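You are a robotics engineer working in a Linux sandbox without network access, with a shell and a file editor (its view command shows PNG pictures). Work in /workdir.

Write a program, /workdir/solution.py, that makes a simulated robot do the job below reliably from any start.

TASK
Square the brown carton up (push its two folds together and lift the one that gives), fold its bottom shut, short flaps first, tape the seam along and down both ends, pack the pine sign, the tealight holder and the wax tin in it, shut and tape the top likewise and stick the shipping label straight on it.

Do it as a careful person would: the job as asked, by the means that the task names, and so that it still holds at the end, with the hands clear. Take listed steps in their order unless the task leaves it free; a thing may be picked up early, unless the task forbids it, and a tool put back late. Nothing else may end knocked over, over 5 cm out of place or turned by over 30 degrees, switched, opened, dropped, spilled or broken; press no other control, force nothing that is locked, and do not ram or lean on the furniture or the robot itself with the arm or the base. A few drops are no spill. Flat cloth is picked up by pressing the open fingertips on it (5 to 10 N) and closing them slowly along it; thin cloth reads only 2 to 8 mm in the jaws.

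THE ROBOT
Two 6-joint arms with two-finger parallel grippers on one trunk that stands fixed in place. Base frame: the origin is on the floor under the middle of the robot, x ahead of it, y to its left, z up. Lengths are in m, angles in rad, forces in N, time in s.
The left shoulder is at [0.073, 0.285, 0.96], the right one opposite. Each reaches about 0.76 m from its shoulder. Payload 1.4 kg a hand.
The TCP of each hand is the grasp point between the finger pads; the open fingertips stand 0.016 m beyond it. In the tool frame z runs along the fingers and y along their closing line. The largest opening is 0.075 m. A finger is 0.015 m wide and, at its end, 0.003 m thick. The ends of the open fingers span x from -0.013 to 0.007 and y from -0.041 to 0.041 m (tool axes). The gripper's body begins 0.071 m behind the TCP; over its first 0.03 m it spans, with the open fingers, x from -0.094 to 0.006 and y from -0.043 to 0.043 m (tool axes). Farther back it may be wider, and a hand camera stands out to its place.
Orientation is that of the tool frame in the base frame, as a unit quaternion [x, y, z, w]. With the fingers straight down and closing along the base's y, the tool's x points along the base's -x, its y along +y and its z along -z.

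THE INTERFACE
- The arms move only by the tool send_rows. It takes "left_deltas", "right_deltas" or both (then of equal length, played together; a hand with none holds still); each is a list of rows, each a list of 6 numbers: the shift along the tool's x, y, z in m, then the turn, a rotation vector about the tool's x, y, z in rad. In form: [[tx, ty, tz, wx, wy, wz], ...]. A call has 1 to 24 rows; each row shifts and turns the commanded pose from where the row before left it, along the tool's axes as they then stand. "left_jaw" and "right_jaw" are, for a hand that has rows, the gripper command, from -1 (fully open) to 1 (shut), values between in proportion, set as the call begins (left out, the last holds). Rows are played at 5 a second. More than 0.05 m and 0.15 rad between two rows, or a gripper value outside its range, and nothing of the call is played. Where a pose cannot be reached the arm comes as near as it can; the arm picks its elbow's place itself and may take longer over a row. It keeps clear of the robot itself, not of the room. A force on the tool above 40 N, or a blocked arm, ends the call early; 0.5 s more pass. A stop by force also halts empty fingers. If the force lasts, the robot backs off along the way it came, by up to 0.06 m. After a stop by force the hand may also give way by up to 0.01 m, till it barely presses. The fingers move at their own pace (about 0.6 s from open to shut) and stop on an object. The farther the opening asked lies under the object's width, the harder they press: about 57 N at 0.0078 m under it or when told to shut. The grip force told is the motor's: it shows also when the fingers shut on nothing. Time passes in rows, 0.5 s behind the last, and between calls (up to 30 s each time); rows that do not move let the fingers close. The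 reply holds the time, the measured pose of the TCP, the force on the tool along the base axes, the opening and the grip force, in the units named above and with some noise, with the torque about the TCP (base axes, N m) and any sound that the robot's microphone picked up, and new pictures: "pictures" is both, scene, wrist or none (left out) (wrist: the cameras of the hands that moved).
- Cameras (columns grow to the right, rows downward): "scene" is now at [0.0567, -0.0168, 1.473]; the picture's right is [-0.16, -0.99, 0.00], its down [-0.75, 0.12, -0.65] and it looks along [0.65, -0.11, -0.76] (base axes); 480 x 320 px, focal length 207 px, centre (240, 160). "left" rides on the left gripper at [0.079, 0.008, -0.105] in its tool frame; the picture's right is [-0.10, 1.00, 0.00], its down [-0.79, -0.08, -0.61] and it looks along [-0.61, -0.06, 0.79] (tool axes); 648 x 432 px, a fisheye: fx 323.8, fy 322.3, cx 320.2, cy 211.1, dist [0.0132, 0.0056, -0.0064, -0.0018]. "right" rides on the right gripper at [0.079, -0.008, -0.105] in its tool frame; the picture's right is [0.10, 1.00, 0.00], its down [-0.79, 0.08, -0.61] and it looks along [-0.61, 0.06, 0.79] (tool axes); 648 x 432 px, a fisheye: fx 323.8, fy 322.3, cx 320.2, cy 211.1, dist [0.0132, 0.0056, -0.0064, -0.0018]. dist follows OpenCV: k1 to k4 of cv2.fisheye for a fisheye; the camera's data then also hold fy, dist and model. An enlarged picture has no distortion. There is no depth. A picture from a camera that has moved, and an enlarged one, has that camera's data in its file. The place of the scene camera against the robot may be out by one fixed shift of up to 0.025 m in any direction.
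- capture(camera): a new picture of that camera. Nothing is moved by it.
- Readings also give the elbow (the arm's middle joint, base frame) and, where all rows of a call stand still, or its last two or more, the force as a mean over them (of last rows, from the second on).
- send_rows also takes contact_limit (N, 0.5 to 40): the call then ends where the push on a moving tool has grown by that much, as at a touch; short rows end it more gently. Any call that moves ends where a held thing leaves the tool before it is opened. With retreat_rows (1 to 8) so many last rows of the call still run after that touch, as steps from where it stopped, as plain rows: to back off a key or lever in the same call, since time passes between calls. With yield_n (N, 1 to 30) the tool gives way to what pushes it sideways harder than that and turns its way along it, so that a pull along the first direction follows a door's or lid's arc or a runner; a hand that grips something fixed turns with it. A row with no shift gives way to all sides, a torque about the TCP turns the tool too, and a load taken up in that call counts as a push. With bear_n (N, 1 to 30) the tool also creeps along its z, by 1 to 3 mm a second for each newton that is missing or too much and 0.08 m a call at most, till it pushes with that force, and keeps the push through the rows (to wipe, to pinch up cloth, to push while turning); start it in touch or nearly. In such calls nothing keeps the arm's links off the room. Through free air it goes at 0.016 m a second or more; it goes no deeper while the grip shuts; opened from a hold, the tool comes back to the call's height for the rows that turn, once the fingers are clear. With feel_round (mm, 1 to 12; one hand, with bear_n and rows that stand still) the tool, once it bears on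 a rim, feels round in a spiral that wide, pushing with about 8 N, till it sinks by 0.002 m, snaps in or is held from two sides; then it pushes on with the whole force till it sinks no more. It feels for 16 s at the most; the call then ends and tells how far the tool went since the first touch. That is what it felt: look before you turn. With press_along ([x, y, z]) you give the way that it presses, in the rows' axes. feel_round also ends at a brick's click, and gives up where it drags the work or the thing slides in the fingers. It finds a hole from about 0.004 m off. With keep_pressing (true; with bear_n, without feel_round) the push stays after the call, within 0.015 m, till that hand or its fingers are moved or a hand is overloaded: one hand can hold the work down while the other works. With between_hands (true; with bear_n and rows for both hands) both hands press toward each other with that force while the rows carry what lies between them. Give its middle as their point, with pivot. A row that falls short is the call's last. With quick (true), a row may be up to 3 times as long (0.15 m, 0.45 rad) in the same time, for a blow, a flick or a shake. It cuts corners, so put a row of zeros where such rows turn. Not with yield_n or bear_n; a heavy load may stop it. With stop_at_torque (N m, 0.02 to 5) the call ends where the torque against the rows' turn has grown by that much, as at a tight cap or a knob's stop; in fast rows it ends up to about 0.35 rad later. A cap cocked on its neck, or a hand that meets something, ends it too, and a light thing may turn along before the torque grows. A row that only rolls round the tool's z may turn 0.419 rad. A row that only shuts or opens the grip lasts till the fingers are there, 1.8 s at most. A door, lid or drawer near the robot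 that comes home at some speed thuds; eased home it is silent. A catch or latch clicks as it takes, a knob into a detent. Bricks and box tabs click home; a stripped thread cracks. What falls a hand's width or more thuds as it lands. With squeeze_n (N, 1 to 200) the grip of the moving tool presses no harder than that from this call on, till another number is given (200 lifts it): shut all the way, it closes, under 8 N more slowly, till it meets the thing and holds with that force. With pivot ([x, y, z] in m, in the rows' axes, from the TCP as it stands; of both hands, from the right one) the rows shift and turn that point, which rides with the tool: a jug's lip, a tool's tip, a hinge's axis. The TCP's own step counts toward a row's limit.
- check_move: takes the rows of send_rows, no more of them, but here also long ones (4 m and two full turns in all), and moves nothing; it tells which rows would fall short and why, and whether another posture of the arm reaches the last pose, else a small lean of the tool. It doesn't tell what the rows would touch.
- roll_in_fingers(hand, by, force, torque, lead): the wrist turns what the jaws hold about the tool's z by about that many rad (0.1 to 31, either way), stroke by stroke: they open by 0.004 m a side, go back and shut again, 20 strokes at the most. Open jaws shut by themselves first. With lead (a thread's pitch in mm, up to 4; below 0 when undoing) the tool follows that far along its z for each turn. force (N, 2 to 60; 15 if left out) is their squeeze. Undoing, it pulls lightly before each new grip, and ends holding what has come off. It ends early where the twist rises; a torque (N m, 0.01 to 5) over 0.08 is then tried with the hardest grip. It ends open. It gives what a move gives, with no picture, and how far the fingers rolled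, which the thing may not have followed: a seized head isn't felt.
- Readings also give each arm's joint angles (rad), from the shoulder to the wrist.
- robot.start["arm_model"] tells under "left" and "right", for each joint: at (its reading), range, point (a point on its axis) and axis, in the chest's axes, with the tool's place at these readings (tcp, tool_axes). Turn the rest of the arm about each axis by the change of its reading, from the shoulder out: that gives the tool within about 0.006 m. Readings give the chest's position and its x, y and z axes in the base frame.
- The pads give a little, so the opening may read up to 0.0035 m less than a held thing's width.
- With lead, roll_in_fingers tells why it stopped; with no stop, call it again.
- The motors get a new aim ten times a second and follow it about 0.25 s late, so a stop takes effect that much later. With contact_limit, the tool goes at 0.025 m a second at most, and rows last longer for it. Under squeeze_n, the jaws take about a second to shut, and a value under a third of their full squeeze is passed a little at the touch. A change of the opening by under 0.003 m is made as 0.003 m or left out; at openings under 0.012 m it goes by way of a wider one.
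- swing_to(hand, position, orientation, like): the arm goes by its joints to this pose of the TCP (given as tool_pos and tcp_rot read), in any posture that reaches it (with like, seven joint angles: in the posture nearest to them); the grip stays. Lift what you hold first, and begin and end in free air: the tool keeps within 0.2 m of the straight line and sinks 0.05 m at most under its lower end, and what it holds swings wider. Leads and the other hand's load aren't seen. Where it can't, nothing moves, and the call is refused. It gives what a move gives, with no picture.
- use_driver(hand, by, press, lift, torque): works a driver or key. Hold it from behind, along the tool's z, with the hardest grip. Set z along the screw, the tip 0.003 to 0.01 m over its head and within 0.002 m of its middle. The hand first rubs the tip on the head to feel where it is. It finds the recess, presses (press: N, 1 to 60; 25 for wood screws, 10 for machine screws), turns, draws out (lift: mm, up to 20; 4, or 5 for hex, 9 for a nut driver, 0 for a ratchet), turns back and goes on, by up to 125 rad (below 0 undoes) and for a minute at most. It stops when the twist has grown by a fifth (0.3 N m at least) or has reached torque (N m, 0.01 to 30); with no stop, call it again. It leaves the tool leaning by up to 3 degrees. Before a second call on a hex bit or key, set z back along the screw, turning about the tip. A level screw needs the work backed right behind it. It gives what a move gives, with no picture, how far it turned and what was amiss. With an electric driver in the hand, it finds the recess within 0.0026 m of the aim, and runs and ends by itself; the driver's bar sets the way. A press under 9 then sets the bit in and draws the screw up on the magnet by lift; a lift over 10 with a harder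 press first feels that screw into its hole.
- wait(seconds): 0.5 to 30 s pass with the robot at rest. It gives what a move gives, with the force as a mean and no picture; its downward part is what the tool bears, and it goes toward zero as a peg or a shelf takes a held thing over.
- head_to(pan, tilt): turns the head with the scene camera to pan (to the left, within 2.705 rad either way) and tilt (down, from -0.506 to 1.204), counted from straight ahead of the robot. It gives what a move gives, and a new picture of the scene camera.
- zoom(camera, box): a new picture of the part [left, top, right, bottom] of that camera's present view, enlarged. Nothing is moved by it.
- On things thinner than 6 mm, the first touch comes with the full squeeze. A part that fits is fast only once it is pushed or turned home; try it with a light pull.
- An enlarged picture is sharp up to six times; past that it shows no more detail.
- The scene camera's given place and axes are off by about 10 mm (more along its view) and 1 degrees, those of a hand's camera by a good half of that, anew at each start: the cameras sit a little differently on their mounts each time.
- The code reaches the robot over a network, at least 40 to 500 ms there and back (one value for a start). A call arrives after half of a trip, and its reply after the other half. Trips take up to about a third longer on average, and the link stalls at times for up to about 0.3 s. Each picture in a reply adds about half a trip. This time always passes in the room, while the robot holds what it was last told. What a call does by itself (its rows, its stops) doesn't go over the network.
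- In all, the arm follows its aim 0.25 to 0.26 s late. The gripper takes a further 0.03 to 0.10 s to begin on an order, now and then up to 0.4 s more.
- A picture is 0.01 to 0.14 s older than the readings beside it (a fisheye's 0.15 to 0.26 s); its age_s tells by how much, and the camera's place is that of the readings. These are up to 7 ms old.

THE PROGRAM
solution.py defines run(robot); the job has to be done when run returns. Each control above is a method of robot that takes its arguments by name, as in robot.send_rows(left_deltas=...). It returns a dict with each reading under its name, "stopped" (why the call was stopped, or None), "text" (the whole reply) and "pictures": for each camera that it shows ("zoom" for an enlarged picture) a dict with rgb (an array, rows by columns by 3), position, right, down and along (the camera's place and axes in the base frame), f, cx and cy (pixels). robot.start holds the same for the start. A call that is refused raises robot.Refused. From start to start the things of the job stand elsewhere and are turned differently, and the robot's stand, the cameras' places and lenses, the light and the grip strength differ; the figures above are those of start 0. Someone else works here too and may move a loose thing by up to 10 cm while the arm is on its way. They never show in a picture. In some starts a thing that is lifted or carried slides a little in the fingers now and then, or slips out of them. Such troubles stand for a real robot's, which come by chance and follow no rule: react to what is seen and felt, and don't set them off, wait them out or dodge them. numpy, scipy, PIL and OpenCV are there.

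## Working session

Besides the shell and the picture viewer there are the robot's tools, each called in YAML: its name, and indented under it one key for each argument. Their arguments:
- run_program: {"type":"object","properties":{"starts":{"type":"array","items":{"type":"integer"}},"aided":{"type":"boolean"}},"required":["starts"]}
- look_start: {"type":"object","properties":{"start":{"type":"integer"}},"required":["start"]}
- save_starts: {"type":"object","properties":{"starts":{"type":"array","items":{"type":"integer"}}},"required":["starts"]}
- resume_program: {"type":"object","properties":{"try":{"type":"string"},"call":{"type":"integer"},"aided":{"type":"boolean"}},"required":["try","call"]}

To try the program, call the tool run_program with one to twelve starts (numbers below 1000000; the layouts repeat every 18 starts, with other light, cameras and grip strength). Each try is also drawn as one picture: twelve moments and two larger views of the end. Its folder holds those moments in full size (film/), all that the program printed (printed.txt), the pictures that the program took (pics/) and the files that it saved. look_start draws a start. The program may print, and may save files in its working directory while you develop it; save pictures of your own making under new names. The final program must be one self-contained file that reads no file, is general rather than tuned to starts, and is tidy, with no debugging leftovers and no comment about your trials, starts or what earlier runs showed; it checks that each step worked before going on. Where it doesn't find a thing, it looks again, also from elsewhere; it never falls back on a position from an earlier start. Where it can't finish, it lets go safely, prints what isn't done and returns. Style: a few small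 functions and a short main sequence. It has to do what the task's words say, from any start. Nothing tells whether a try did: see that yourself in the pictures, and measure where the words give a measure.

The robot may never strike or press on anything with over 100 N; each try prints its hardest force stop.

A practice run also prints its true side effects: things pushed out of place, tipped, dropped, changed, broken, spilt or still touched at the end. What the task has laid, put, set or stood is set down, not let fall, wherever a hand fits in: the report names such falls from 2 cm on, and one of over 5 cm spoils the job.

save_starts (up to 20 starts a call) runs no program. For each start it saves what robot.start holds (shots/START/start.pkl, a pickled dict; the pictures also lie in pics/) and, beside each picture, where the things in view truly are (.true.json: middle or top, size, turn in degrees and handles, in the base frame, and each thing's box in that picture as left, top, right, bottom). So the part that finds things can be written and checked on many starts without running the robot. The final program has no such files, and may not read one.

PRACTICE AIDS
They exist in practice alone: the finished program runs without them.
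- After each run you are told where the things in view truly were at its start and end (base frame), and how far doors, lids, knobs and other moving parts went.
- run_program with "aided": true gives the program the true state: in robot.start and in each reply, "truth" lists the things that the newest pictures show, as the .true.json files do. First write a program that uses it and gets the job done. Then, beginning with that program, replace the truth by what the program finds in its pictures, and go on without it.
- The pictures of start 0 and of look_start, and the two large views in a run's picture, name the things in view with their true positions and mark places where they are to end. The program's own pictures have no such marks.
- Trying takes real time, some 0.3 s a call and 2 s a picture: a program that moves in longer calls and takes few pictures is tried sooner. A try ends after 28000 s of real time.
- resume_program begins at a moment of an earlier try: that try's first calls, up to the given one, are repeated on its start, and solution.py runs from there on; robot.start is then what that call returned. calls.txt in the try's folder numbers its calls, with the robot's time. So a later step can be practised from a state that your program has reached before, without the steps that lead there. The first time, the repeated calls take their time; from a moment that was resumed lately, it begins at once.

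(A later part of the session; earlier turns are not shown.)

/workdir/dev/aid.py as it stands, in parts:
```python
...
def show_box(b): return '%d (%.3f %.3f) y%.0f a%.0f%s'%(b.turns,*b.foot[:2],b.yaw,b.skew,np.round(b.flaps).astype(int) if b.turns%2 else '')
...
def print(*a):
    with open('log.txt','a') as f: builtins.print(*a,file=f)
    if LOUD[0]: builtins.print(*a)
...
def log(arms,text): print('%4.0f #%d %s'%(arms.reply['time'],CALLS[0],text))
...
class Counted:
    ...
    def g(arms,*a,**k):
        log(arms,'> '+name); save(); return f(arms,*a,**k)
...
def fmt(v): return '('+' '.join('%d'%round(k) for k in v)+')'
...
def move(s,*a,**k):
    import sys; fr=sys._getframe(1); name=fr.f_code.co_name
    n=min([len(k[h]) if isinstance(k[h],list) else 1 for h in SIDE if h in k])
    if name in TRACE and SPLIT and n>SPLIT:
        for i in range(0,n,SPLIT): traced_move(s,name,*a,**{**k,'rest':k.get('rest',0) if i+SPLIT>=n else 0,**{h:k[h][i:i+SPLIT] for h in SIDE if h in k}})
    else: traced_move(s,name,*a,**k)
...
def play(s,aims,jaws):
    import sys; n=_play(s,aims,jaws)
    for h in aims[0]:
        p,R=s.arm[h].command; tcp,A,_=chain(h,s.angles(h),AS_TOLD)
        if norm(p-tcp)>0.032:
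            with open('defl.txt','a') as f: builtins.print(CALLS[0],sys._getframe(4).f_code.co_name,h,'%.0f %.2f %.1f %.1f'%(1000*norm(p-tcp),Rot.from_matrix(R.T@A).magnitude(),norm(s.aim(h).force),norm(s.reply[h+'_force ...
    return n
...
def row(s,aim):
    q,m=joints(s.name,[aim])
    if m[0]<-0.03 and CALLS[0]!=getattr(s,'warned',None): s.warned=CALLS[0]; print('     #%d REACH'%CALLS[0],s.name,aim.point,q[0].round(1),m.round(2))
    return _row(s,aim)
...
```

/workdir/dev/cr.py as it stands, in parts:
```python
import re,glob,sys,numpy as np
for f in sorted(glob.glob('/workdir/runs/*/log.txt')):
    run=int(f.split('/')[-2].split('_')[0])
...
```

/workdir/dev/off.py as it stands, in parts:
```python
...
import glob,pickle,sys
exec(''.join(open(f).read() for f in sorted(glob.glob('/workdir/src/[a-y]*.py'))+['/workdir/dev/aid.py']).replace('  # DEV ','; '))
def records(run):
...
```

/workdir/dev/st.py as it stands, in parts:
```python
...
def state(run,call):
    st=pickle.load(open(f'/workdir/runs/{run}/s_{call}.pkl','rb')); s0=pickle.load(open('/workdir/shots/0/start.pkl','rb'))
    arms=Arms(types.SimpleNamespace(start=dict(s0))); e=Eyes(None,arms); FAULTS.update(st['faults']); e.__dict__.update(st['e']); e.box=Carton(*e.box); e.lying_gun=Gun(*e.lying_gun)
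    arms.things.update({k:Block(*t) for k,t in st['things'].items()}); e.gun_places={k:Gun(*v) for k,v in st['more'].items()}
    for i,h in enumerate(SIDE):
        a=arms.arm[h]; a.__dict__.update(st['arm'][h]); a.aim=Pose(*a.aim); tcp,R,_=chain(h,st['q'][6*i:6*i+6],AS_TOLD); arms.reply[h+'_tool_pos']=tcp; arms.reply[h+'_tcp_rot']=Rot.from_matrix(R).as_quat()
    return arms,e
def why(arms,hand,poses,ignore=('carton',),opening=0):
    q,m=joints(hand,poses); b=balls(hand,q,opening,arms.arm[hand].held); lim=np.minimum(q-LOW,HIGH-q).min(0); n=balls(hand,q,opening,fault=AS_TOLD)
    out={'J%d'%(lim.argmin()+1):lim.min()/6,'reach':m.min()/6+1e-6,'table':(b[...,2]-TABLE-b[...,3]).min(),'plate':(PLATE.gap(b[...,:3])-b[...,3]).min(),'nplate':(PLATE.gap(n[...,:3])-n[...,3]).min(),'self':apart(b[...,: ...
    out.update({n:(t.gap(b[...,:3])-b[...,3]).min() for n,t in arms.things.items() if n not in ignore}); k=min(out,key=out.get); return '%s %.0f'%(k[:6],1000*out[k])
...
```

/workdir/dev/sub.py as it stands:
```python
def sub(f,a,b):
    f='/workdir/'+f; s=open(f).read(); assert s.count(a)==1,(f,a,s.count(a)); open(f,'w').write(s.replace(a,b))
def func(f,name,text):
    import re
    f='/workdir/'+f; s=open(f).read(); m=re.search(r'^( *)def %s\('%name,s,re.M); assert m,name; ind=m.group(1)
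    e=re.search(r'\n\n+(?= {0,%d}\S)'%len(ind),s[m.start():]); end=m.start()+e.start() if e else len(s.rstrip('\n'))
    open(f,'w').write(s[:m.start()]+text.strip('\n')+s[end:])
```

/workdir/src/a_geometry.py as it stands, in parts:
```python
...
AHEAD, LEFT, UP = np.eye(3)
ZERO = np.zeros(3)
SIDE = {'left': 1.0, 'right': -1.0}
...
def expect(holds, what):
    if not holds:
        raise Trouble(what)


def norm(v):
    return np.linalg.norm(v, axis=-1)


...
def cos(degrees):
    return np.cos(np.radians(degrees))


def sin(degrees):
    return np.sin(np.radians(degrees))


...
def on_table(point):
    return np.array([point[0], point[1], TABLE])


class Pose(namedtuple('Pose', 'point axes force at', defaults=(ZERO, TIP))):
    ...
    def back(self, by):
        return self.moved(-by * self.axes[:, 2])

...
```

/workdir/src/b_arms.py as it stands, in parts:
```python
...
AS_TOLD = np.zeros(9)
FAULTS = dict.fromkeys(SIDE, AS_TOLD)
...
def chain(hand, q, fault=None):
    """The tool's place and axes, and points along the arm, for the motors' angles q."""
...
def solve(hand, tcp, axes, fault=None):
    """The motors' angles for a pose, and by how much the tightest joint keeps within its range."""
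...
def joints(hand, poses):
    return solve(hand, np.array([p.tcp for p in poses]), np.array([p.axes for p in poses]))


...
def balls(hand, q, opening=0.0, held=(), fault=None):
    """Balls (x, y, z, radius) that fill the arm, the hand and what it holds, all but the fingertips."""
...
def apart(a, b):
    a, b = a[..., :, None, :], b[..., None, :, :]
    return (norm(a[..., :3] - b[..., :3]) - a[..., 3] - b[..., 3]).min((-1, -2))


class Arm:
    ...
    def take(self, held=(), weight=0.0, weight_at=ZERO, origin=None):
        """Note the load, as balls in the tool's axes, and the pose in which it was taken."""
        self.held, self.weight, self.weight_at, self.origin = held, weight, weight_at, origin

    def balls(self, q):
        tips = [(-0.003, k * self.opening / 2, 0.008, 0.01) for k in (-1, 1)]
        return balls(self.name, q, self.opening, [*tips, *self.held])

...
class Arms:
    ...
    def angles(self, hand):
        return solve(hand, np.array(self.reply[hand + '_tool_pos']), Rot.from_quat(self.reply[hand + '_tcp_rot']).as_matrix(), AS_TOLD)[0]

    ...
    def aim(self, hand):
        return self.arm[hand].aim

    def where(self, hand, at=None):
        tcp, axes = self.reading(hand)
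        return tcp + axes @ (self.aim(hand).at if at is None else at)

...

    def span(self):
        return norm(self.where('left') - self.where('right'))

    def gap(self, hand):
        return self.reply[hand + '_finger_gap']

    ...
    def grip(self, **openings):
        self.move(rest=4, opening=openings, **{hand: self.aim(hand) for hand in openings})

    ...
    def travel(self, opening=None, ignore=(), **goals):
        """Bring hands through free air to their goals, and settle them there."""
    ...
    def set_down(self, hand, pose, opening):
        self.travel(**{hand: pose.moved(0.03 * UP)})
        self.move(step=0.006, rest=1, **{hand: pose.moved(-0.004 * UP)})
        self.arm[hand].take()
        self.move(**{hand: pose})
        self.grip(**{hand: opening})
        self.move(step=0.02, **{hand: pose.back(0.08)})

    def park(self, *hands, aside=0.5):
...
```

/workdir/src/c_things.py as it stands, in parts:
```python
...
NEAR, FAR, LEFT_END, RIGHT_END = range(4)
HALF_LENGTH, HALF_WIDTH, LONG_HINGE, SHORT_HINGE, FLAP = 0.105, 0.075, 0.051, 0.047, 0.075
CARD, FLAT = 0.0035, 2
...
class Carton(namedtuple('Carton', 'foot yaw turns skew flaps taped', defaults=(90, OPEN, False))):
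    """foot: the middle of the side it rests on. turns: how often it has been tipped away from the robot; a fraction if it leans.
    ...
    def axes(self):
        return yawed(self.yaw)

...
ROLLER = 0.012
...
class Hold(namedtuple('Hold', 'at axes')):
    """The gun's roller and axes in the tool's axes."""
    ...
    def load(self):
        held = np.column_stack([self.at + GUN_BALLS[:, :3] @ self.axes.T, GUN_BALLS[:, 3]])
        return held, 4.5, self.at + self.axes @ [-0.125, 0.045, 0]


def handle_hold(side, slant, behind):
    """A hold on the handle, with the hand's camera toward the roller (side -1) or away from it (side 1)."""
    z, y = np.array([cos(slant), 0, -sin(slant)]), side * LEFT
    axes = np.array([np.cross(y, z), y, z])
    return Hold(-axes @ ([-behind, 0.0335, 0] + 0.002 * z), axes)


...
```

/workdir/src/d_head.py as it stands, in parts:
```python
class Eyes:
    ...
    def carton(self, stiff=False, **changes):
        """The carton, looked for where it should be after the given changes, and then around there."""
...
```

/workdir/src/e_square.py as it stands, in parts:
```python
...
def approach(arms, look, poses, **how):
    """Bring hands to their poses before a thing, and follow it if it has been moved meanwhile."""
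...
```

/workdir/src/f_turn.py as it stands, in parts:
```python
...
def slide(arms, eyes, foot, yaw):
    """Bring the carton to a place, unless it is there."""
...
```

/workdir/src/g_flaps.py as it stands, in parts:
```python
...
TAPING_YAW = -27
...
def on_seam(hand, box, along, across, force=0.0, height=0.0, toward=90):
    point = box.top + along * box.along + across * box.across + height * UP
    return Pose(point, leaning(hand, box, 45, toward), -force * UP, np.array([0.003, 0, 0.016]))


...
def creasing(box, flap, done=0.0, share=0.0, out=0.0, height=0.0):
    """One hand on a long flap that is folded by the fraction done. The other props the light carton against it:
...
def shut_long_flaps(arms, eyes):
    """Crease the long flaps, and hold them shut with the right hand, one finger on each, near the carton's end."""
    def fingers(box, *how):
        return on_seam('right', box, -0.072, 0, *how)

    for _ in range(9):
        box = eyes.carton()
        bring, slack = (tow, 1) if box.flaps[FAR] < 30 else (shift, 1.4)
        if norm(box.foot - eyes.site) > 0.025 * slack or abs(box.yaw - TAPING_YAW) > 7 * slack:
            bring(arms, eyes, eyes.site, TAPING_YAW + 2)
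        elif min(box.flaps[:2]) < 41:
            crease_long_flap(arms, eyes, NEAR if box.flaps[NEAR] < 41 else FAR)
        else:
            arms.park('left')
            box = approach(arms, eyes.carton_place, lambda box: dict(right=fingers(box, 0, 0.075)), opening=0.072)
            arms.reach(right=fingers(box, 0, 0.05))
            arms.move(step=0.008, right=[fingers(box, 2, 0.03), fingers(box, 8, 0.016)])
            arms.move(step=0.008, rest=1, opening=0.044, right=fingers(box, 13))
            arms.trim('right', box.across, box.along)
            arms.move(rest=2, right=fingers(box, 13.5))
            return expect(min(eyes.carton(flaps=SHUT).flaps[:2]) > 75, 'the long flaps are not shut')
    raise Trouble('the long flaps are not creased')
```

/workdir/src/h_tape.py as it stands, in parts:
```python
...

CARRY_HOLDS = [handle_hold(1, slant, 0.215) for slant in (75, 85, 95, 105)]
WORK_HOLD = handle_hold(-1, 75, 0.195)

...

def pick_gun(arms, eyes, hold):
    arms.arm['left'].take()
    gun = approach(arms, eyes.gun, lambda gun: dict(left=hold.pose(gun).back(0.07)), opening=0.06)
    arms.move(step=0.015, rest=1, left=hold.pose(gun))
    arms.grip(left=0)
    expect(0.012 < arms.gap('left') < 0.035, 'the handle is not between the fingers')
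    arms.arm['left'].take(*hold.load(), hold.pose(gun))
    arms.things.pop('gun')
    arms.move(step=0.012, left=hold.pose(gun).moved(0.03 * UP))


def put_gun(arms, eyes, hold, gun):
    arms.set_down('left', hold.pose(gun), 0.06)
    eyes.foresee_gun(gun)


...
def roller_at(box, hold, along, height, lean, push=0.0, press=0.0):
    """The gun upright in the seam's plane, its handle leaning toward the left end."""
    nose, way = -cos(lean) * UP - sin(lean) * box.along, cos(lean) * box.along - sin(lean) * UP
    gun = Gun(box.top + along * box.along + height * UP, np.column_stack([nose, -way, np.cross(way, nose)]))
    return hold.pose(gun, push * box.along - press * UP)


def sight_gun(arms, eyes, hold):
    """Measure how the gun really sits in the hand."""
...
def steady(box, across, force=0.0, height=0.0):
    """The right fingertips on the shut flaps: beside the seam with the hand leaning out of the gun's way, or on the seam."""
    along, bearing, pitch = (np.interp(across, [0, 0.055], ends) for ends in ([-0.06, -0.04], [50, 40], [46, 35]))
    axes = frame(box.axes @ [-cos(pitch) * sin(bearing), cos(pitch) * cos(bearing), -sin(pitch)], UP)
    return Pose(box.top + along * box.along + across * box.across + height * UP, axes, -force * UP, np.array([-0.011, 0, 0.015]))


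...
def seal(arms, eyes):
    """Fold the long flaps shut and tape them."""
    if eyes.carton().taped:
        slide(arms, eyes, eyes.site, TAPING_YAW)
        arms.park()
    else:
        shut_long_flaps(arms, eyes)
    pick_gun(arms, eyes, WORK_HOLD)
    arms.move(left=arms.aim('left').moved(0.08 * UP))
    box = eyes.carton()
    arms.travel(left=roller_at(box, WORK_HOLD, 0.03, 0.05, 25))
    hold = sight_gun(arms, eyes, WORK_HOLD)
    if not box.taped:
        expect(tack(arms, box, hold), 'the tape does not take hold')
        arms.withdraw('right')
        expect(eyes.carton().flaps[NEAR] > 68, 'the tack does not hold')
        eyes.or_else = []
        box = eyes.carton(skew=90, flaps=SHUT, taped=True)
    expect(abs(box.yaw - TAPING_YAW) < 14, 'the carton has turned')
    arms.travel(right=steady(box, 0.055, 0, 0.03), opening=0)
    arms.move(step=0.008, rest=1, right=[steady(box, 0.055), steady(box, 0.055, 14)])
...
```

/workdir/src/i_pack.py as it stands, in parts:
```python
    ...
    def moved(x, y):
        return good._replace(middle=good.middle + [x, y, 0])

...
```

```bash
cd /workdir; cat > /tmp/t1.py <<'E'
exec(open('/workdir/dev/st.py').read())
import re,glob
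for d in ['runs/194_start115','runs/188_start115','runs/194_start110','runs/188_start104','runs/188_start112','runs/194_start126']:
    t=open(d+'/log.txt').read()
    for m in re.finditer(r'#(\d+) > run_strip\n(.*)\n(.*)',t):
        arms,e=state(d[5:],int(m[1])); box=e.box; end=HALF_LENGTH+CARD+ROLLER
        arm=arms.arm['left']; A=arm.aim; g=roller_at(box,Hold(ZERO,np.eye(3)),-0.06,0.05,15)
        hold=Hold(A.at,A.axes.T@g.axes)
        ps=[roller_at(box,hold,*p) for p in ((-0.09,0.05,15),(-0.12,0.05,15),(-end-0.025,0.05,15),(-end-0.025,0.025,14),(-end-0.025,0,13),(-end-0.025,-0.025,13),(-end-0.025,-0.052,12))]
        q=[]
        for p in ps:
            for _ in range(3): arm.row(p)
            q.append(solve('left',*arm.command,AS_TOLD)[0])
        q=np.array(q); qr=arms.angles('right'); qc=solve('right',*arms.arm['right'].command,AS_TOLD)[0]
        L=balls('left',q,0.02,fault=AS_TOLD); out=[]
        R=balls('right',qr,0,fault=AS_TOLD); D=norm(L[:,:,None,:3]-R[None,None,:,:3])-L[:,:,None,3]-R[None,None,:,3]
        for nm,a,b in (('hand-elbow',np.s_[11:],np.s_[1:4]),('hand-fore',np.s_[11:],np.s_[4:11]),('hand-hand',np.s_[11:],np.s_[11:]),('arm-arm',np.s_[:11],np.s_[:11])):
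            out.append('%s%s'%(nm,fmt(1000*D[:,a,b].min((1,2))[2:])))
        print(d[5:].replace('start',''),show_box(box)[:21],*out,'MEET' if 'meet' in m[2]+m[3] else '')
        if 'meet' in m[2]: print(qr.round(2),np.round(chain('right',qr,AS_TOLD)[2],3).tolist(),q[3].round(2),np.round(chain('left',q[3],AS_TOLD)[2],3).tolist(),chain('left',q[3],AS_TOLD)[0])
E
python3 /tmp/t1.py; ls runs/194_start115/o_05[2-6]*
```

```text
194_115 1 (0.408 -0.041) y-29 hand-elbow(85 83 69 72 69) hand-fore(84 78 61 59 59) hand-hand(166 152 117 98 82) arm-arm(189 188 167 163 157) 
194_115 3 (0.418 -0.041) y-27 hand-elbow(62 63 59 59 59) hand-fore(66 58 57 62 68) hand-hand(168 139 119 101 84) arm-arm(175 163 156 155 147) MEET
[0.11 0.83 1.59 0.83 0.91 1.33] [[0.08, -0.298, 0.96], [0.274, -0.277, 1.138], [0.318, -0.272, 1.178], [0.479, -0.255, 0.994], [0.471, -0.256, 0.92]] [-1.17  0.22  1.72 -0.27  0.62 -0.39] [[0.068, 0.282, 0.96], [0.091, 0.228, 1.217], [0.099, 0.208, 1.273], [0.189, -0.002, 1.184], [0.217, -0.07, 1.176]] [ 0.348 -0.167  1.121]
194_115 3 (0.418 -0.041) y-27 hand-elbow(61 61 59 59 59) hand-fore(64 56 55 59 65) hand-hand(166 137 117 98 81) arm-arm(174 163 156 155 148) MEET
[0.1  0.82 1.61 0.82 0.91 1.33] [[0.08, -0.298, 0.96], [0.271, -0.278, 1.141], [0.317, -0.273, 1.18], [0.476, -0.257, 0.995], [0.468, -0.257, 0.921]] [-1.16  0.23  1.72 -0.28  0.59 -0.4 ] [[0.068, 0.282, 0.96], [0.092, 0.227, 1.217], [0.1, 0.207, 1.273], [0.191, -0.002, 1.183], [0.22, -0.07, 1.177]] [ 0.349 -0.17   1.123]
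188_115 1 (0.410 -0.039) y-30 hand-elbow(89 86 72 75 73) hand-fore(88 82 64 61 61) hand-hand(169 154 120 101 85) arm-arm(192 190 170 166 160) 
194_110 1 (0.377 -0.022) y-29 hand-elbow(89 80 78 82 79) hand-fore(82 71 64 66 68) hand-hand(150 123 105 88 75) arm-arm(190 179 170 167 163) 
194_110 3 (0.396 -0.024) y-28 hand-elbow(71 73 68 71 75) hand-fore(68 66 66 72 78) hand-hand(152 125 107 89 76) arm-arm(177 168 163 163 156) 
188_104 1 (0.350 -0.013) y-27 hand-elbow(88 80 80 83 82) hand-fore(81 71 65 68 69) hand-hand(152 125 107 90 78) arm-arm(190 178 170 169 166) 
188_104 3 (0.360 -0.014) y-26 hand-elbow(74 74 72 77 80) hand-fore(70 71 70 77 81) hand-hand(157 129 111 93 80) arm-arm(180 173 169 167 161) 
188_112 1 (0.446 -0.029) y-30 hand-elbow(109 101 87 86 84) hand-fore(102 93 75 72 71) hand-hand(154 138 110 94 83) arm-arm(200 194 179 175 167) 
188_112 3 (0.442 -0.017) y-29 hand-elbow(93 88 87 88 86) hand-fore(89 81 77 78 82) hand-hand(155 129 111 95 83) arm-arm(198 186 178 176 173) 
194_126 1 (0.384 -0.013) y-34 hand-elbow(103 100 94 99 100) hand-fore(95 86 76 74 75) hand-hand(151 131 106 89 75) arm-arm(202 198 188 186 182) 
194_126 3 (0.386 -0.005) y-27 hand-elbow(73 76 72 77 83) hand-fore(68 67 67 73 79) hand-hand(147 121 104 88 76) arm-arm(179 170 165 167 163) 
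runs/194_start115/o_0521.jpg
runs/194_start115/o_0523.jpg
runs/194_start115/o_0541.jpg
runs/194_start115/o_0542.jpg
runs/194_start115/o_0543.jpg
runs/194_start115/o_0544.jpg
runs/194_start115/o_0546.jpg
runs/194_start115/o_0548.jpg
runs/194_start115/o_0553.jpg
runs/194_start115/o_0556.jpg
runs/194_start115/o_0560.jpg
runs/194_start115/o_0563.jpg
```

```bash
cd /workdir; cat > /tmp/t1.py <<'E'
exec(open('/workdir/dev/st.py').read())
end=HALF_LENGTH+CARD+ROLLER
def room(x,y,yaw,turns,al=0):
    box=Carton(on_table([x,y]),yaw,turns)
    q=joints('left',[roller_at(box,WORK_HOLD,*p) for p in ((-end-0.025,0.05,15),(-end-0.025,0,13),(-end-0.025,-0.052,12),(-end,-0.05,6),(-end,0,7))])[0]
    L=balls('left',q,0.02,fault=AS_TOLD); R=balls('right',joints('right',[steady(box,0.055).moved(al*box.along)])[0][0],fault=AS_TOLD)
    G=balls('left',q,0.02,WORK_HOLD.load()[0])[:,30:]
    return apart(L,R[None,1:4]).min(),apart(L,R[None,4:11]).min(),apart(G,balls('right',joints('right',[steady(box,0.055).moved(al*box.along)])[0])).min()
for turns in (1,3):
  for x in (0.34,0.41):
    for y in (-0.04,-0.01,0.025):
        print(turns,x,y,*[fmt(1000*np.array(room(x,y,yaw,turns))) for yaw in (-22,-25,-28,-31,-34,-37)])
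print([fmt(1000*np.array(room(0.41,-0.04,-27,3,al))) for al in (0,-0.01,-0.02,-0.03)])
arms,e=state('194_start115',521)
print([fmt(1000*np.array(room(0.418,-0.041,yaw,3))) for yaw in (-27,-30,-33)])
print([fmt(1000*np.array(room(0.408,-0.041,yaw,1))) for yaw in (-29,-33)])
E
python3 /tmp/t1.py; cat src/f_turn.py
```

```text
1 0.34 -0.04 (50 63 31) (60 70 37) (70 76 37) (80 82 37) (91 87 37) (102 92 37)
1 0.34 -0.01 (68 74 35) (78 80 37) (89 86 37) (101 90 37) (112 94 37) (123 99 37)
1 0.34 0.025 (90 83 37) (101 88 37) (112 93 37) (123 98 37) (133 103 37) (143 109 37)
1 0.41 -0.04 (46 52 6) (57 60 15) (69 69 23) (80 76 30) (90 83 36) (101 88 37)
1 0.41 -0.01 (62 63 11) (74 70 20) (85 77 29) (96 84 35) (107 89 37) (118 94 37)
1 0.41 0.025 (81 74 18) (91 81 28) (102 87 34) (114 92 37) (125 98 37) (136 104 37)
3 0.34 -0.04 (56 76 37) (64 82 37) (71 88 37) (80 91 37) (88 95 37) (97 99 37)
3 0.34 -0.01 (73 82 37) (82 87 37) (91 92 37) (100 96 37) (108 101 37) (117 105 37)
3 0.34 0.025 (90 88 37) (100 93 37) (110 98 37) (119 103 37) (129 108 37) (138 111 37)
3 0.41 -0.04 (46 61 29) (56 68 37) (66 76 37) (77 82 37) (89 87 37) (100 92 37)
3 0.41 -0.01 (61 70 35) (71 77 37) (82 83 37) (93 89 37) (105 94 37) (116 99 37)
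3 0.41 0.025 (79 79 37) (89 86 37) (100 91 37) (112 96 37) (122 100 37) (130 105 37)
['(63 73 37)', '(68 79 35)', '(73 85 35)', '(78 91 35)']
['(58 64 37)', '(69 71 37)', '(80 77 37)']
['(68 62 32)', '(82 71 37)']
# ---------------------------------------------------------------- moving and tipping the carton


def leaning(hand, box, tilt, toward, spin=0):
    """Fingers at the hand's end of the carton: tilted from level toward ahead (0) or down (90), and spun about their length."""
    inward, lean = -SIDE[hand] * box.along, cos(toward) * box.across - sin(toward) * UP
    return frame(cos(tilt) * inward + sin(tilt) * lean, lean) @ yawed(spin)


def touching(point, normal, axes, force=0.0):
    """The leading edge of the fingertips on a surface, pressing on it."""
    return Pose(point, axes, -force * normal, np.array([np.interp(normal @ axes[:, 0], [-0.1, 0.1], [0.005, -0.011]), 0, 0.015]))


def on_end(hand, box, point, style, out=0.0, force=0.0):
    """The open jaws astride the end wall's edge: one finger's pad on that wall, across from a point in the carton's middle plane.
    The pad grips only if the fingers lean by 40 degrees or more."""
    outward, pad = SIDE[hand] * box.along, np.array([-0.003, -0.0375 * sin(style[2]), 0.016])
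    return Pose(point + (HALF_LENGTH + CARD + out) * outward, leaning(hand, box, *style), -force * outward, pad)


def shift(arms, eyes, foot, yaw):
    """Take the carton between the hands and bring it to a place: a lying one by its lower folds, else by its end walls."""
    def hand_at(hand, box, style, out=0.0, force=0.0, lift=0.0):
        if lying:
            return at_fold(hand, box, style, out, (0.003 if hand == 'left' else 0.02) + out / 2, force)
        return on_end(hand, box, box.middle + (lift + 0.022) * UP, style, out, force)

    def hands(box, *how):
        return {hand: hand_at(hand, box, styles[hand], *how) for hand in SIDE}

    def room(hand, style):
        return min(0.012, arms.room(['carton'], opening, **{hand: [hand_at(hand, b, style, out) for b in (box, goal) for out in (0, 0.05)]}))

    box, goal = eyes.box, eyes.box._replace(foot=foot, yaw=yaw)
    lying = box.turns in (LYING, LYING_TAPED)
    opening, squeeze, choices = (0, 5, ((10, 0, -12, -24), (45, 38))) if lying else (0.075, 5.5, ((44, 50), (70, 85, 58), (90, -90)))
    styles = {hand: best(lambda *style: room(hand, style), *choices) for hand in SIDE}  # DEV print(styles, [round(float(room(h, styles[h])), 3) for h in SIDE])
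    box = approach(arms, eyes.carton_place, lambda box: hands(box, 0.04), opening=opening)
    arms.move(step=0.01, rest=1, **hands(box, 0.012))
    for hand in SIDE:
        arms.trim(hand, box.across, UP)
    arms.move(step=0.007, rest=1, **in_step(hands(box, -0.003), hands(box, 0, squeeze)))
    way = [box._replace(foot=box.foot + k * (foot - box.foot), yaw=box.yaw + k * (yaw - box.yaw)) for k in (0, 0.33, 0.67, 1)]
    arms.move(step=0.012, rest=1, **in_step(*(hands(b, 0, squeeze, 0.012) for b in way)))
    for hand in SIDE:
        arms.trim(hand, goal.across)
    arms.move(step=0.006, rest=1, **hands(goal, 0, squeeze, -0.002))
    arms.move(step=0.012, **in_step(hands(goal), hands(goal, 0.02), hands(goal, 0.05, 0, 0.015)))
    eyes.foresee(foot=foot, yaw=yaw)


def slide(arms, eyes, foot, yaw):
    """Bring the carton to a place, unless it is there."""
    for _ in range(4):
        box = eyes.carton()
        if norm(box.foot - foot) < 0.025 and abs(box.yaw - yaw) < 6:
            return
        shift(arms, eyes, foot, yaw)
    raise Trouble('the carton does not stay where it is brought')


def on_upper_flap(box, site, style, angle, lift=0.0):
    """The left hand on the lying carton's upper flap, as the carton rises by angle on its far edge and comes to the site."""
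    aside, tilt = style
    k, beyond = np.interp(angle, [25, 72], [0, 1]), LONG_HINGE + (CARD if box.taped else FLAP)
    axes = yawed((1 - k) * box.yaw)
    pivot = (1 - k) * (box.foot + beyond * box.across) + k * (site - (HALF_WIDTH + CARD) * AHEAD)
    edge = pivot + axes @ turn(LEFT, angle) @ [-LONG_HINGE - FLAP - beyond, aside, 2 * HALF_WIDTH + 1.5 * CARD] + lift * UP
    inward, along, normal = (axes @ turn(LEFT, np.interp(angle, [0, 25, 72, 90], [38, 38, 90, 95]))).T
    fingers = sin(tilt) * inward - cos(tilt) * along
    return Pose(edge + 0.028 * inward, frame(fingers, np.cross(normal, fingers)))


def rising_style(arms, box, site):
    """The best way to stand the carton up from where it lies, and the room that it leaves."""
    def room(style):
        way = [on_upper_flap(box, site, style, angle, 0.01) for angle in (0, 25, 50, 72, 90)]
        return min(0.02, arms.room(['carton'], 0.05, left=[way[0].back(0.07).moved(0.01 * UP), *way]))

    style = max(((0.035, 40), (0.05, 40), (0.025, 30)), key=room)
    return style, room(style)


def lying_site(arms, eyes, box):
    """The nearest place where the lying carton leaves the left hand room at its open end."""
    def at(x, y, yaw):
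        return box._replace(foot=on_table([x, y]), yaw=yaw)

    def merit(*place):
        black, red, leaflet = board_gaps(arms, at(*place))
        room = min(0.012, black + 0.005, red, leaflet + 0.004, room_at_fold(arms, 'right', at(*place)),
                   rising_style(arms, at(*place), eyes.site)[1] - 0.008)
        return room - 0.02 * norm(at(*place).foot - box.foot) - 0.00005 * abs(place[2] - box.yaw)

    return at(*best(merit, eyes.site[0] + np.arange(-0.02, 0.07, 0.02), eyes.site[1] + np.arange(-0.12, 0.01, 0.03), (0, -10, -20)))


def stand_up(arms, eyes):
    """Hook the lying carton's upper flap, pinch it as the carton rises on its far edge, and stand it on that end."""
    def pinch(box, *how):
        return on_upper_flap(box, eyes.site, style, *how)

    arms.park('right')
    style = rising_style(arms, eyes.carton(), eyes.site)[0]  # DEV print(rising_style(arms, eyes.box, eyes.site))
    box = approach(arms, eyes.carton_place, lambda box: dict(left=pinch(box, 0, 0.02).back(0.07)), opening=0.075)
    arms.move(step=0.012, left=[pinch(box, 0, 0.02), pinch(box, 0, 0.007)])
    arms.grip(left=0.026)
    arms.move(step=0.012, left=[pinch(box, angle) for angle in (8, 16, 22)])
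    arms.move(rest=3, opening=0, left=pinch(box, 25))
    expect(0.0005 < arms.gap('left') < 0.008, 'the flap is not between the fingers')
    stood = Carton(eyes.site, 0, box.turns + 1)
    eyes.or_else = [box, stood]
    arms.move(step=0.015, rest=1, left=[pinch(box, *how) for how in ((35, 0.01), (47, 0.02), (60, 0.02), (72, 0.025))])
    arms.trim('left')
    arms.move(step=0.008, rest=1, left=[pinch(box, *how) for how in ((78, 0.018), (85, 0.01), (90, 0))])
    arms.grip(left=0.04)
    arms.move(step=0.02, left=[pinch(box, 90, lift) for lift in (0.02, 0.07)])
    eyes.foresee(**stood._asdict())


def tipping(hand, box, foot, style, angle, lift=0.0, out=0.0, force=0.0):
    """A hand near the upper corner of the carton's end wall, as the carton rolls by angle and comes to lie at foot."""
    angle = max(angle, box.tilt)
    k = np.interp(angle, [max(box.tilt, 25), 90], [0, 1])
    middle = box._replace(foot=box.foot + k * (foot - box.foot), turns=BOTTOM_UP + angle / 90).middle
    point = middle + box.axes @ turn(LEFT, angle) @ [-0.046, 0, 0.026] + lift * UP
    return on_end(hand, box, point, np.add(style, [0, min(angle, 78), 0]), out, force)


def tipping_styles(arms, box, foot):
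    """The best way for each hand to lay the carton down, and the room that they leave."""
    def room(hand, style):
        way = [tipping(hand, box, foot, style, *how) for how in ((0, 0.02, 0.04), (0, 0), (40, 0.02), (65, 0.02), (90, 0), (90, 0.02, 0.04))]
        return min(0.012, arms.room(['carton'], 0.075, **{hand: way}))

    styles = {hand: best(lambda *style: room(hand, style), (45, 42), (35, 45, 25, 55), (90, -90)) for hand in SIDE}
    return styles, min(room(*item) for item in styles.items())


def lay_down(arms, eyes):
    """Bring the taped carton to where the hands have room, take it by its ends and roll it onto its far side."""
    def standing_at(x):
        return eyes.box._replace(foot=on_table([x, foot[1]]), yaw=0)

    def merit(x):
        return min(tipping_styles(arms, standing_at(x), foot)[1], board_gaps(arms, standing_at(x))[2] - 0.01) - 0.02 * x

    def hands(box, *how):
        return {hand: tipping(hand, box, foot, styles[hand], *how) for hand in SIDE}

    foot = lying_site(arms, eyes, eyes.box._replace(turns=LYING_TAPED, yaw=0)).foot
    if eyes.box.turns == BOTTOM_UP:
        slide(arms, eyes, standing_at(*best(merit, eyes.site[0] + np.arange(0, 0.07, 0.015))).foot, 0)
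    styles = tipping_styles(arms, eyes.box, foot)[0]  # DEV print(tipping_styles(arms, eyes.box, foot))
    box = approach(arms, eyes.carton_place, lambda box: hands(box, 0, 0.02, 0.045), opening=0.075)
    arms.move(step=0.01, rest=1, **hands(box, 0, 0, 0.012))
    for hand in SIDE:
        arms.trim(hand, box.across, UP)
    arms.move(step=0.006, rest=2, **in_step(hands(box, 0, 0, -0.004), hands(box, 0, 0, 0, 11)))
    eyes.or_else = [box._replace(turns=BOTTOM_UP), box._replace(turns=BOTTOM_UP + 0.5), box._replace(foot=foot, turns=LYING_TAPED)]
    for stages in (((10, 0.008), (25, 0.02), (42, 0.024), (60, 0.024)), ((75, 0.02), (86, 0.015))):
        arms.move(step=0.012, **in_step(*(hands(box, angle, lift, 0, 12) for angle, lift in stages)))
        expect(arms.span() > 0.197, 'the carton has slipped from between the hands')
    arms.move(step=0.005, rest=1, **hands(box, 90, -0.002, 0, 6))
    arms.move(step=0.012, **in_step(hands(box, 90, 0, 0.008), hands(box, 90, 0.025, 0.05)))
    eyes.foresee(foot=foot, turns=LYING_TAPED)


def turn_to(arms, eyes, turns):
    for _ in range(8):
        box = eyes.carton()
        if box.turns == turns:
            return
        if box.turns == LYING and abs(box.skew - 90) > 12:
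            square_up(arms, eyes)
        elif BOTTOM_UP <= box.turns < LYING_TAPED:
            lay_down(arms, eyes)
        else:
            place = lying_site(arms, eyes, box)
            if rising_style(arms, box, eyes.site)[1] < min(0.008, rising_style(arms, place, eyes.site)[1] - 0.008):
                shift(arms, eyes, place.foot, place.yaw)
            else:
                stand_up(arms, eyes)
    raise Trouble('the carton does not turn over')


def choose_site(arms, box):
    """Where the carton is to stand: in easy reach, clear of the leaflet, and with room for the right hand."""
    def merit(x, y):
        black, red, leaflet = np.min([board_gaps(arms, Carton(on_table([x, y]), yaw, UPRIGHT)) for yaw in (0, TAPING_YAW)], 0)
        return min(black, 0.02) + 2 * min(leaflet, 0.03) + 0.1 * min(red, 0.15) - 0.2 * abs(y - 0.03) - 0.1 * abs(x - 0.38)

    nearest = max(0.32, box.corners()[:, 0].min() + 0.085)
    return on_table(best(merit, nearest + np.arange(0, 0.07, 0.01), np.arange(-0.08, 0.12, 0.01)))
```

```bash
cd /workdir; cat > /tmp/t1.py <<'E'
exec(open('/workdir/dev/st.py').read())
end=HALF_LENGTH+CARD+ROLLER
arms,e=state('194_start115',521); FAULTS.update(dict.fromkeys(SIDE,AS_TOLD))
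arms.things={}
for turns in (1,3):
  for x in (0.34,0.41):
    for y in (-0.04,0.025):
      out=[]
      for yaw in (-27,-33,-37,-41):
        box=Carton(on_table([x,y]),yaw,turns)
        L=[roller_at(box,WORK_HOLD,*p) for p in ((-end-0.025,0.05,15),(-end,-0.05,6),(0,0.12,25),(end,0,61),(end,-0.055,63),(end,-0.055,28),(0.17,0.06,20))]
        R=[steady(box,0.055),steady(box,0),on_seam('right',box,-0.072,0),on_seam('right',box,-0.072,0,0,0.075)]
        C=[creasing(box,f,d,1) for f in (NEAR,FAR) for d in (0,0.5,1)]
        held=arms.arm['left'].held; arms.arm['left'].held=()
        out.append('%s/%s/%s/%s'%(why(arms,'left',L),why(arms,'right',R),why(arms,'left',[c['left'] for c in C]),why(arms,'right',[c['right'] for c in C])))
      print(turns,x,y,' | '.join(out))
E
python3 /tmp/t1.py; grep -n TAPING_YAW src/*.py
```

```text
1 0.34 -0.04 plate 94/plate 75/plate 81/plate 116 | plate 94/plate 59/plate 89/plate 102 | plate 94/plate 50/J6 79/plate 93 | J5 89/plate 43/J6 54/plate 85
1 0.34 0.025 J5 84/J6 65/plate 81/plate 116 | J5 76/J6 35/J6 53/plate 102 | J5 70/J6 14/J6 21/plate 93 | J5 64/J6 -6/J6 -14/plate 85
1 0.41 -0.04 plate 115/J4 55/J6 103/plate 122 | J5 107/J4 80/J6 73/plate 124 | J5 99/J6 75/J6 50/plate 125 | J5 91/J6 55/J6 24/plate 125
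1 0.41 0.025 J5 94/J4 76/J6 66/plate 119 | J5 83/J6 48/J6 25/plate 121 | J5 76/J6 28/J6 -6/plate 122 | J5 69/J6 8/J6 -40/plate 123
3 0.34 -0.04 plate 22/plate 58/plate 38/J3 107 | plate 22/plate 38/plate 47/plate 94 | plate 22/plate 25/plate 53/plate 84 | plate 22/plate 13/J6 54/plate 75
3 0.34 0.025 plate 22/plate 58/plate 38/table 107 | plate 22/J6 35/plate 47/plate 94 | plate 22/J6 14/J6 21/plate 84 | plate 22/J6 -6/J6 -14/plate 75
3 0.41 -0.04 plate 63/plate 89/table 89/table 107 | plate 58/table 92/J6 73/table 107 | plate 56/J6 75/J6 50/table 107 | plate 54/J6 55/J6 24/table 107
3 0.41 0.025 plate 63/J6 78/J6 66/table 107 | plate 58/J6 48/J6 25/table 107 | plate 56/J6 28/J6 -6/table 107 | plate 54/J6 8/J6 -40/table 107
src/f_turn.py:191:        black, red, leaflet = np.min([board_gaps(arms, Carton(on_table([x, y]), yaw, UPRIGHT)) for yaw in (0, TAPING_YAW)], 0)
src/g_flaps.py:3:TAPING_YAW = -27
src/g_flaps.py:151:        if norm(box.foot - eyes.site) > 0.025 * slack or abs(box.yaw - TAPING_YAW) > 7 * slack:
src/g_flaps.py:152:            bring(arms, eyes, eyes.site, TAPING_YAW + 2)
src/h_tape.py:142:        slide(arms, eyes, eyes.site, TAPING_YAW)
src/h_tape.py:157:    expect(abs(box.yaw - TAPING_YAW) < 14, 'the carton has turned')
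```

```bash
cd /workdir; python3 - <<'E'
exec(open('/workdir/dev/sub.py').read())
sub('src/g_flaps.py',"TAPING_YAW = -27\n\n\n",'''
def taping_yaw(site):
    """The carton is taped turned to the right so that the arms pass each other: the more so, the farther right it stands."""
    return np.interp(site[1], [-0.04, 0.02], [-32, -27.5])


''')
sub('src/g_flaps.py',"""    for _ in range(9):
        box = eyes.carton()
        bring,""","""    yaw = taping_yaw(eyes.site)
    for _ in range(9):
        box = eyes.carton()
        bring,""")
sub('src/g_flaps.py',"abs(box.yaw - TAPING_YAW) > 7 * slack:","not -7 * slack < box.yaw - yaw < 6:")
sub('src/g_flaps.py',"bring(arms, eyes, eyes.site, TAPING_YAW + 2)","bring(arms, eyes, eyes.site, yaw + 2)")
sub('src/f_turn.py',"for yaw in (0, TAPING_YAW)]","for yaw in (0, taping_yaw((x, y)))]")
sub('src/h_tape.py',"slide(arms, eyes, eyes.site, TAPING_YAW)","slide(arms, eyes, eyes.site, taping_yaw(eyes.site) - 2)")
sub('src/h_tape.py',"abs(box.yaw - TAPING_YAW) < 14","abs(box.yaw - taping_yaw(eyes.site)) < 14")
# gun holds
sub('src/h_tape.py',"CARRY_HOLDS = [handle_hold(1, slant, 0.215) for slant in (75, 85, 95, 105)]\nWORK_HOLD = handle_hold(-1, 75, 0.195)",
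 "CARRY_HOLDS = [handle_hold(1, *how) for how in ((75, 0.215, 0), (85, 0.219, 0.003), (95, 0.228, 0.008), (105, 0.24, 0.011))]\nWORK_HOLD = handle_hold(-1, 75, 0.195, 0)")
func('src/c_things.py','handle_hold','''def handle_hold(side, slant, behind, above):
    """A hold on the handle, with the hand's camera toward the roller (side -1) or away from it (side 1).
    A hand that slants over the roll has to hold farther behind and higher, to keep off it."""
    z, y = np.array([cos(slant), 0, -sin(slant)]), side * LEFT
    axes = np.array([np.cross(y, z), y, z])
    return Hold(-axes @ ([-behind, 0.0335, above] + 0.002 * z), axes)
''')
func('src/h_tape.py','pick_gun','''def pick_gun(arms, eyes, hold):
    """Lift the gun; gives the hold as it has come out."""
    arms.arm['left'].take()
    gun = approach(arms, eyes.gun, lambda gun: dict(left=hold.pose(gun).back(0.07)), opening=0.06)
    arms.move(step=0.012, rest=1, left=hold.pose(gun))
    hold = hold._replace(at=hold.at - max(0, arms.held_up('left') - 0.002) * hold.axes[:, 2])  # DEV log(arms, 'pick held up %.0f' % (1000 * arms.held_up('left')))
    arms.move(rest=4, opening=0, left=hold.pose(gun))
    expect(0.012 < arms.gap('left') < 0.035, 'the handle is not between the fingers')
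    arms.arm['left'].take(*hold.load(), hold.pose(gun))
    arms.things.pop('gun')
    arms.move(step=0.012, left=hold.pose(gun).moved(0.03 * UP))
    return hold
''')
sub('src/h_tape.py',"""        pick_gun(arms, eyes, hold)
        put_gun(arms, eyes, hold, place)""","""        put_gun(arms, eyes, pick_gun(arms, eyes, hold), place)""")
sub('src/h_tape.py',"""    pick_gun(arms, eyes, WORK_HOLD)
    arms.move(left=arms.aim('left').moved(0.08 * UP))
    box = eyes.carton()
    arms.travel(left=roller_at(box, WORK_HOLD, 0.03, 0.05, 25))
    hold = sight_gun(arms, eyes, WORK_HOLD)
""","""    hold = pick_gun(arms, eyes, WORK_HOLD)
    arms.move(left=arms.aim('left').moved(0.08 * UP))
    box = eyes.carton()
    arms.travel(left=roller_at(box, hold, 0.03, 0.05, 25))
    hold = sight_gun(arms, eyes, hold)
""")
sub('src/b_arms.py',"""    def span(self):""","""    def held_up(self, hand):
        return (self.where(hand, ZERO) - self.aim(hand).tcp)[2]

    def span(self):""")
sub('src/b_arms.py',"""        self.travel(**{hand: pose.moved(0.03 * UP)})
        self.move(step=0.006, rest=1, **{hand: pose.moved(-0.004 * UP)})
        self.arm[hand].take()
        self.move(**{hand: pose})
        self.grip(**{hand: opening})
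        self.move(step=0.02, **{hand: pose.back(0.08)})
""","""        \"\"\"Lower the load at a pose till it is borne, and let it go.\"\"\"
        self.travel(**{hand: pose.moved(0.045 * UP)})
        for height in (0.022, 0.011, 0.002, -0.007):
            self.move(step=0.006, rest=1, **{hand: pose.moved(height * UP)})  # DEV log(self, 'down %.0f held up %.0f F%s' % (1000 * height, 1000 * self.held_up(hand), fmt(self.reply[hand + '_force'])))
            if self.held_up(hand) > 0.006:
                break
        pose = pose.moved((height + self.held_up(hand) - 0.002) * UP)
        self.arm[hand].take()
        self.move(**{hand: pose})
        self.grip(**{hand: opening})
        self.move(step=0.02, **{hand: pose.back(0.08)})
""")
sub('dev/aid.py',"        if norm(p-tcp)>0.032:","        if norm(p-tcp)>0.032 or norm(s.reply[h+'_force'])>15+norm(s.aim(h).force):")
E
head -12 src/g_flaps.py; cat src/j_label.py
```

```text
# ---------------------------------------------------------------- the flaps


def taping_yaw(site):
    """The carton is taped turned to the right so that the arms pass each other: the more so, the farther right it stands."""
    return np.interp(site[1], [-0.04, 0.02], [-32, -27.5])


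def on_flap(box, flap, angle, reach, out=0.0):
    """A point on a flap's outer face with the flap folded in by angle, the way to its free edge, and its normal."""
    side = 1 if flap in (NEAR, RIGHT_END) else -1
    if flap in (NEAR, FAR):


# ---------------------------------------------------------------- the label

BITE = 0.021


def label_pinch(point, way, pitch):
    """The jaws one above the other at the label's end; way is level and runs along the label."""
    return Pose(point, frame(cos(pitch) * way - sin(pitch) * UP, np.cross(way, UP)))


def label_place(box, side):
    """On one of the long flaps, beside the seam."""
    return box.top + 0.03 * side * box.across


def laying(box, side, angle, lift=0.0):
    """The left hand, with the label's free end at its place and the label rising from there by angle."""
    end = label_place(box, side) - LABEL[0] / 2 * box.along
    return label_pinch(end + (LABEL[0] - BITE) * (cos(angle) * box.along + sin(angle) * UP) + lift * UP, -box.along, 35)


def laying_side(arms, box):
    """The flap on which the left hand can lay the label, and the room that it has there."""
    def room(side):
        return min(0.015, arms.room(['carton'], 0.012, left=[laying(box, side, *how) for how in ((42, 0.035), (25, 0), (8, 0))]))

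    side, = best(room, (-1, 1))
    return side, room(side)


def peel_label(arms, eyes):
    """Pinch the end that hangs over the feeder, and peel the label off backward and up."""
    def pinch(label, ahead=0.0, up=0.0):
        return label_pinch(label.middle + label.axes @ [depth + ahead - LABEL[0] / 2, 0, up], label.axes[:, 0], pitch)

    arms.arm['left'].take()
    pushed_in = (eyes.label().middle - eyes.fed_label.middle) @ eyes.fed_label.axes[:, 0]
    depth = np.clip(0.017 - pushed_in, 0.002, 0.013) if pushed_in < 0.03 else 0.013
    pitch = np.interp(eyes.label().middle[0], [0.41, 0.48], [48, 36])
    label = approach(arms, eyes.label, lambda label: dict(left=pinch(label).back(0.05)), opening=0.04)
    arms.move(step=0.008, rest=1, left=pinch(label).back(0.025))
    arms.trim('left')
    arms.move(step=0.006, rest=2, left=pinch(label))
    for _ in range(4):
        if norm(arms.lag('left') @ label.axes[:, ::2]) < 0.0035:
            break
        arms.trim('left', 0.7 * label.axes[:, 0], 0.7 * UP)
        arms.move(rest=2, left=pinch(label))
    for opening, ahead, up in ((0.013, 0, 0), (0.0065, 0.002, 0.005), (0, 0.007, 0.013)):
        arms.move(rest=3, opening=opening, left=pinch(label, ahead, up))  # DEV log(arms, 'pinched %s gap %s' % (fmt(1000 * arms.lag('left')), arms.gap('left')))
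    if arms.gap('left') > 0.001:
        arms.grip(left=0.03)
        raise Trouble('more than the label is between the fingers')
    arms.move(step=0.008, left=pinch(label, -0.022, 0.04))
    arms.move(step=0.015, left=pinch(label, -0.04, 0.15))
    arms.arm['left'].take([(k * 0.025, -0.025, 0.07, 0.035) for k in (-1, 1)])


def lay_label(arms, eyes, side):
    """Line the hanging label up with the carton, touch down with its free end and lay it down from there."""
    held = box = approach(arms, eyes.carton_place, lambda box: dict(left=laying(box, side, 42, 0.04)))
    for _ in range(4):
        arms.move(step=0.01, rest=3, left=laying(held, side, 42, 0.025))
        end, yaw = eyes.held_label(*arms.reading('left'))
        off, askew = label_place(box, side) - LABEL[0] / 2 * box.along - end, wrap(box.yaw - 90 - yaw)  # DEV log(arms, 'off %s askew %.1f' % (off, askew))
        if norm(off[:2]) < 0.006 and abs(askew) < 1.5:
            break
        turned = held._replace(yaw=held.yaw + askew)
        held = turned._replace(foot=held.foot + (off + laying(held, side, 90).point - laying(turned, side, 90).point) * [1, 1, 0])
    arms.arm['left'].take()
    arms.move(step=0.006, rest=1, left=laying(held, side, 42, 0.022 + off[2]))
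    held = held._replace(foot=held.foot + box.along * (box.along @ (box.foot - held.foot)))
    arms.move(step=0.006, rest=2, left=[laying(held, side, angle) for angle in (30, 18, 8)])


def release_label(arms, box, side):
    """Hold the label down with the right fingers while the left ones let go."""
    def finger(*how):
        return on_seam('right', box, -0.035, 0.03 * side, *how)

    pinch = arms.aim('left')
    arms.travel(right=finger(0, 0.025), opening=0)
    arms.move(step=0.008, rest=1, right=[finger(), finger(8)])
    arms.grip(left=0.012)
    arms.move(step=0.006, left=[pinch.moved(0.03 * box.along + 0.003 * UP), pinch.moved(0.06 * box.along + 0.03 * UP)])
    arms.move(step=0.012, right=[finger(), finger(0, 0.03)])


def put_label(arms, eyes):
    """Turn the carton so that the label can be laid, and bring the label from its feeder, unless it is in the hand already."""
    if eyes.label_waits():
        if laying_side(arms, eyes.carton())[1] < 0.012:
            slide(arms, eyes, eyes.site, -8)
            arms.park()
        peel_label(arms, eyes)
    eyes.label_side = laying_side(arms, eyes.box)[0]
    lay_label(arms, eyes, eyes.label_side)
    release_label(arms, eyes.box, eyes.label_side)


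def rub_label(arms, eyes):
    """Stroke the label on while the left hand holds the carton, and see that it is straight."""
    def finger(along, *how):
        return on_seam('right', box, along, 0.03 * eyes.label_side, *how)

    def holder(*how):
        return on_seam('left', box, 0.085, -0.02 * eyes.label_side, *how)

    box = eyes.carton()
    arms.travel(left=holder(0, 0.03), right=finger(-0.04, 0, 0.03), opening=0)
    arms.move(step=0.008, rest=1, left=[holder(), holder(13)])
    for opening in (0, 0.048, 0.024):
        arms.move(opening=opening, right=finger(-0.04, 0, 0.02))
        box = eyes.carton()
        arms.reach(right=finger(0.05, 0, 0.014))
        arms.move(step=0.008, rest=1, right=[finger(0.05), finger(0.05, 7)])
        arms.move(step=0.015, rest=1, right=finger(-0.058, 7))
        arms.move(step=0.012, right=[finger(-0.055), finger(-0.05, 0, 0.02)])
    arms.withdraw(*SIDE)
    arms.park()
    expect(abs(eyes.stuck_label(label_place(eyes.carton(), eyes.label_side))) < 8, 'the label is not straight')
```

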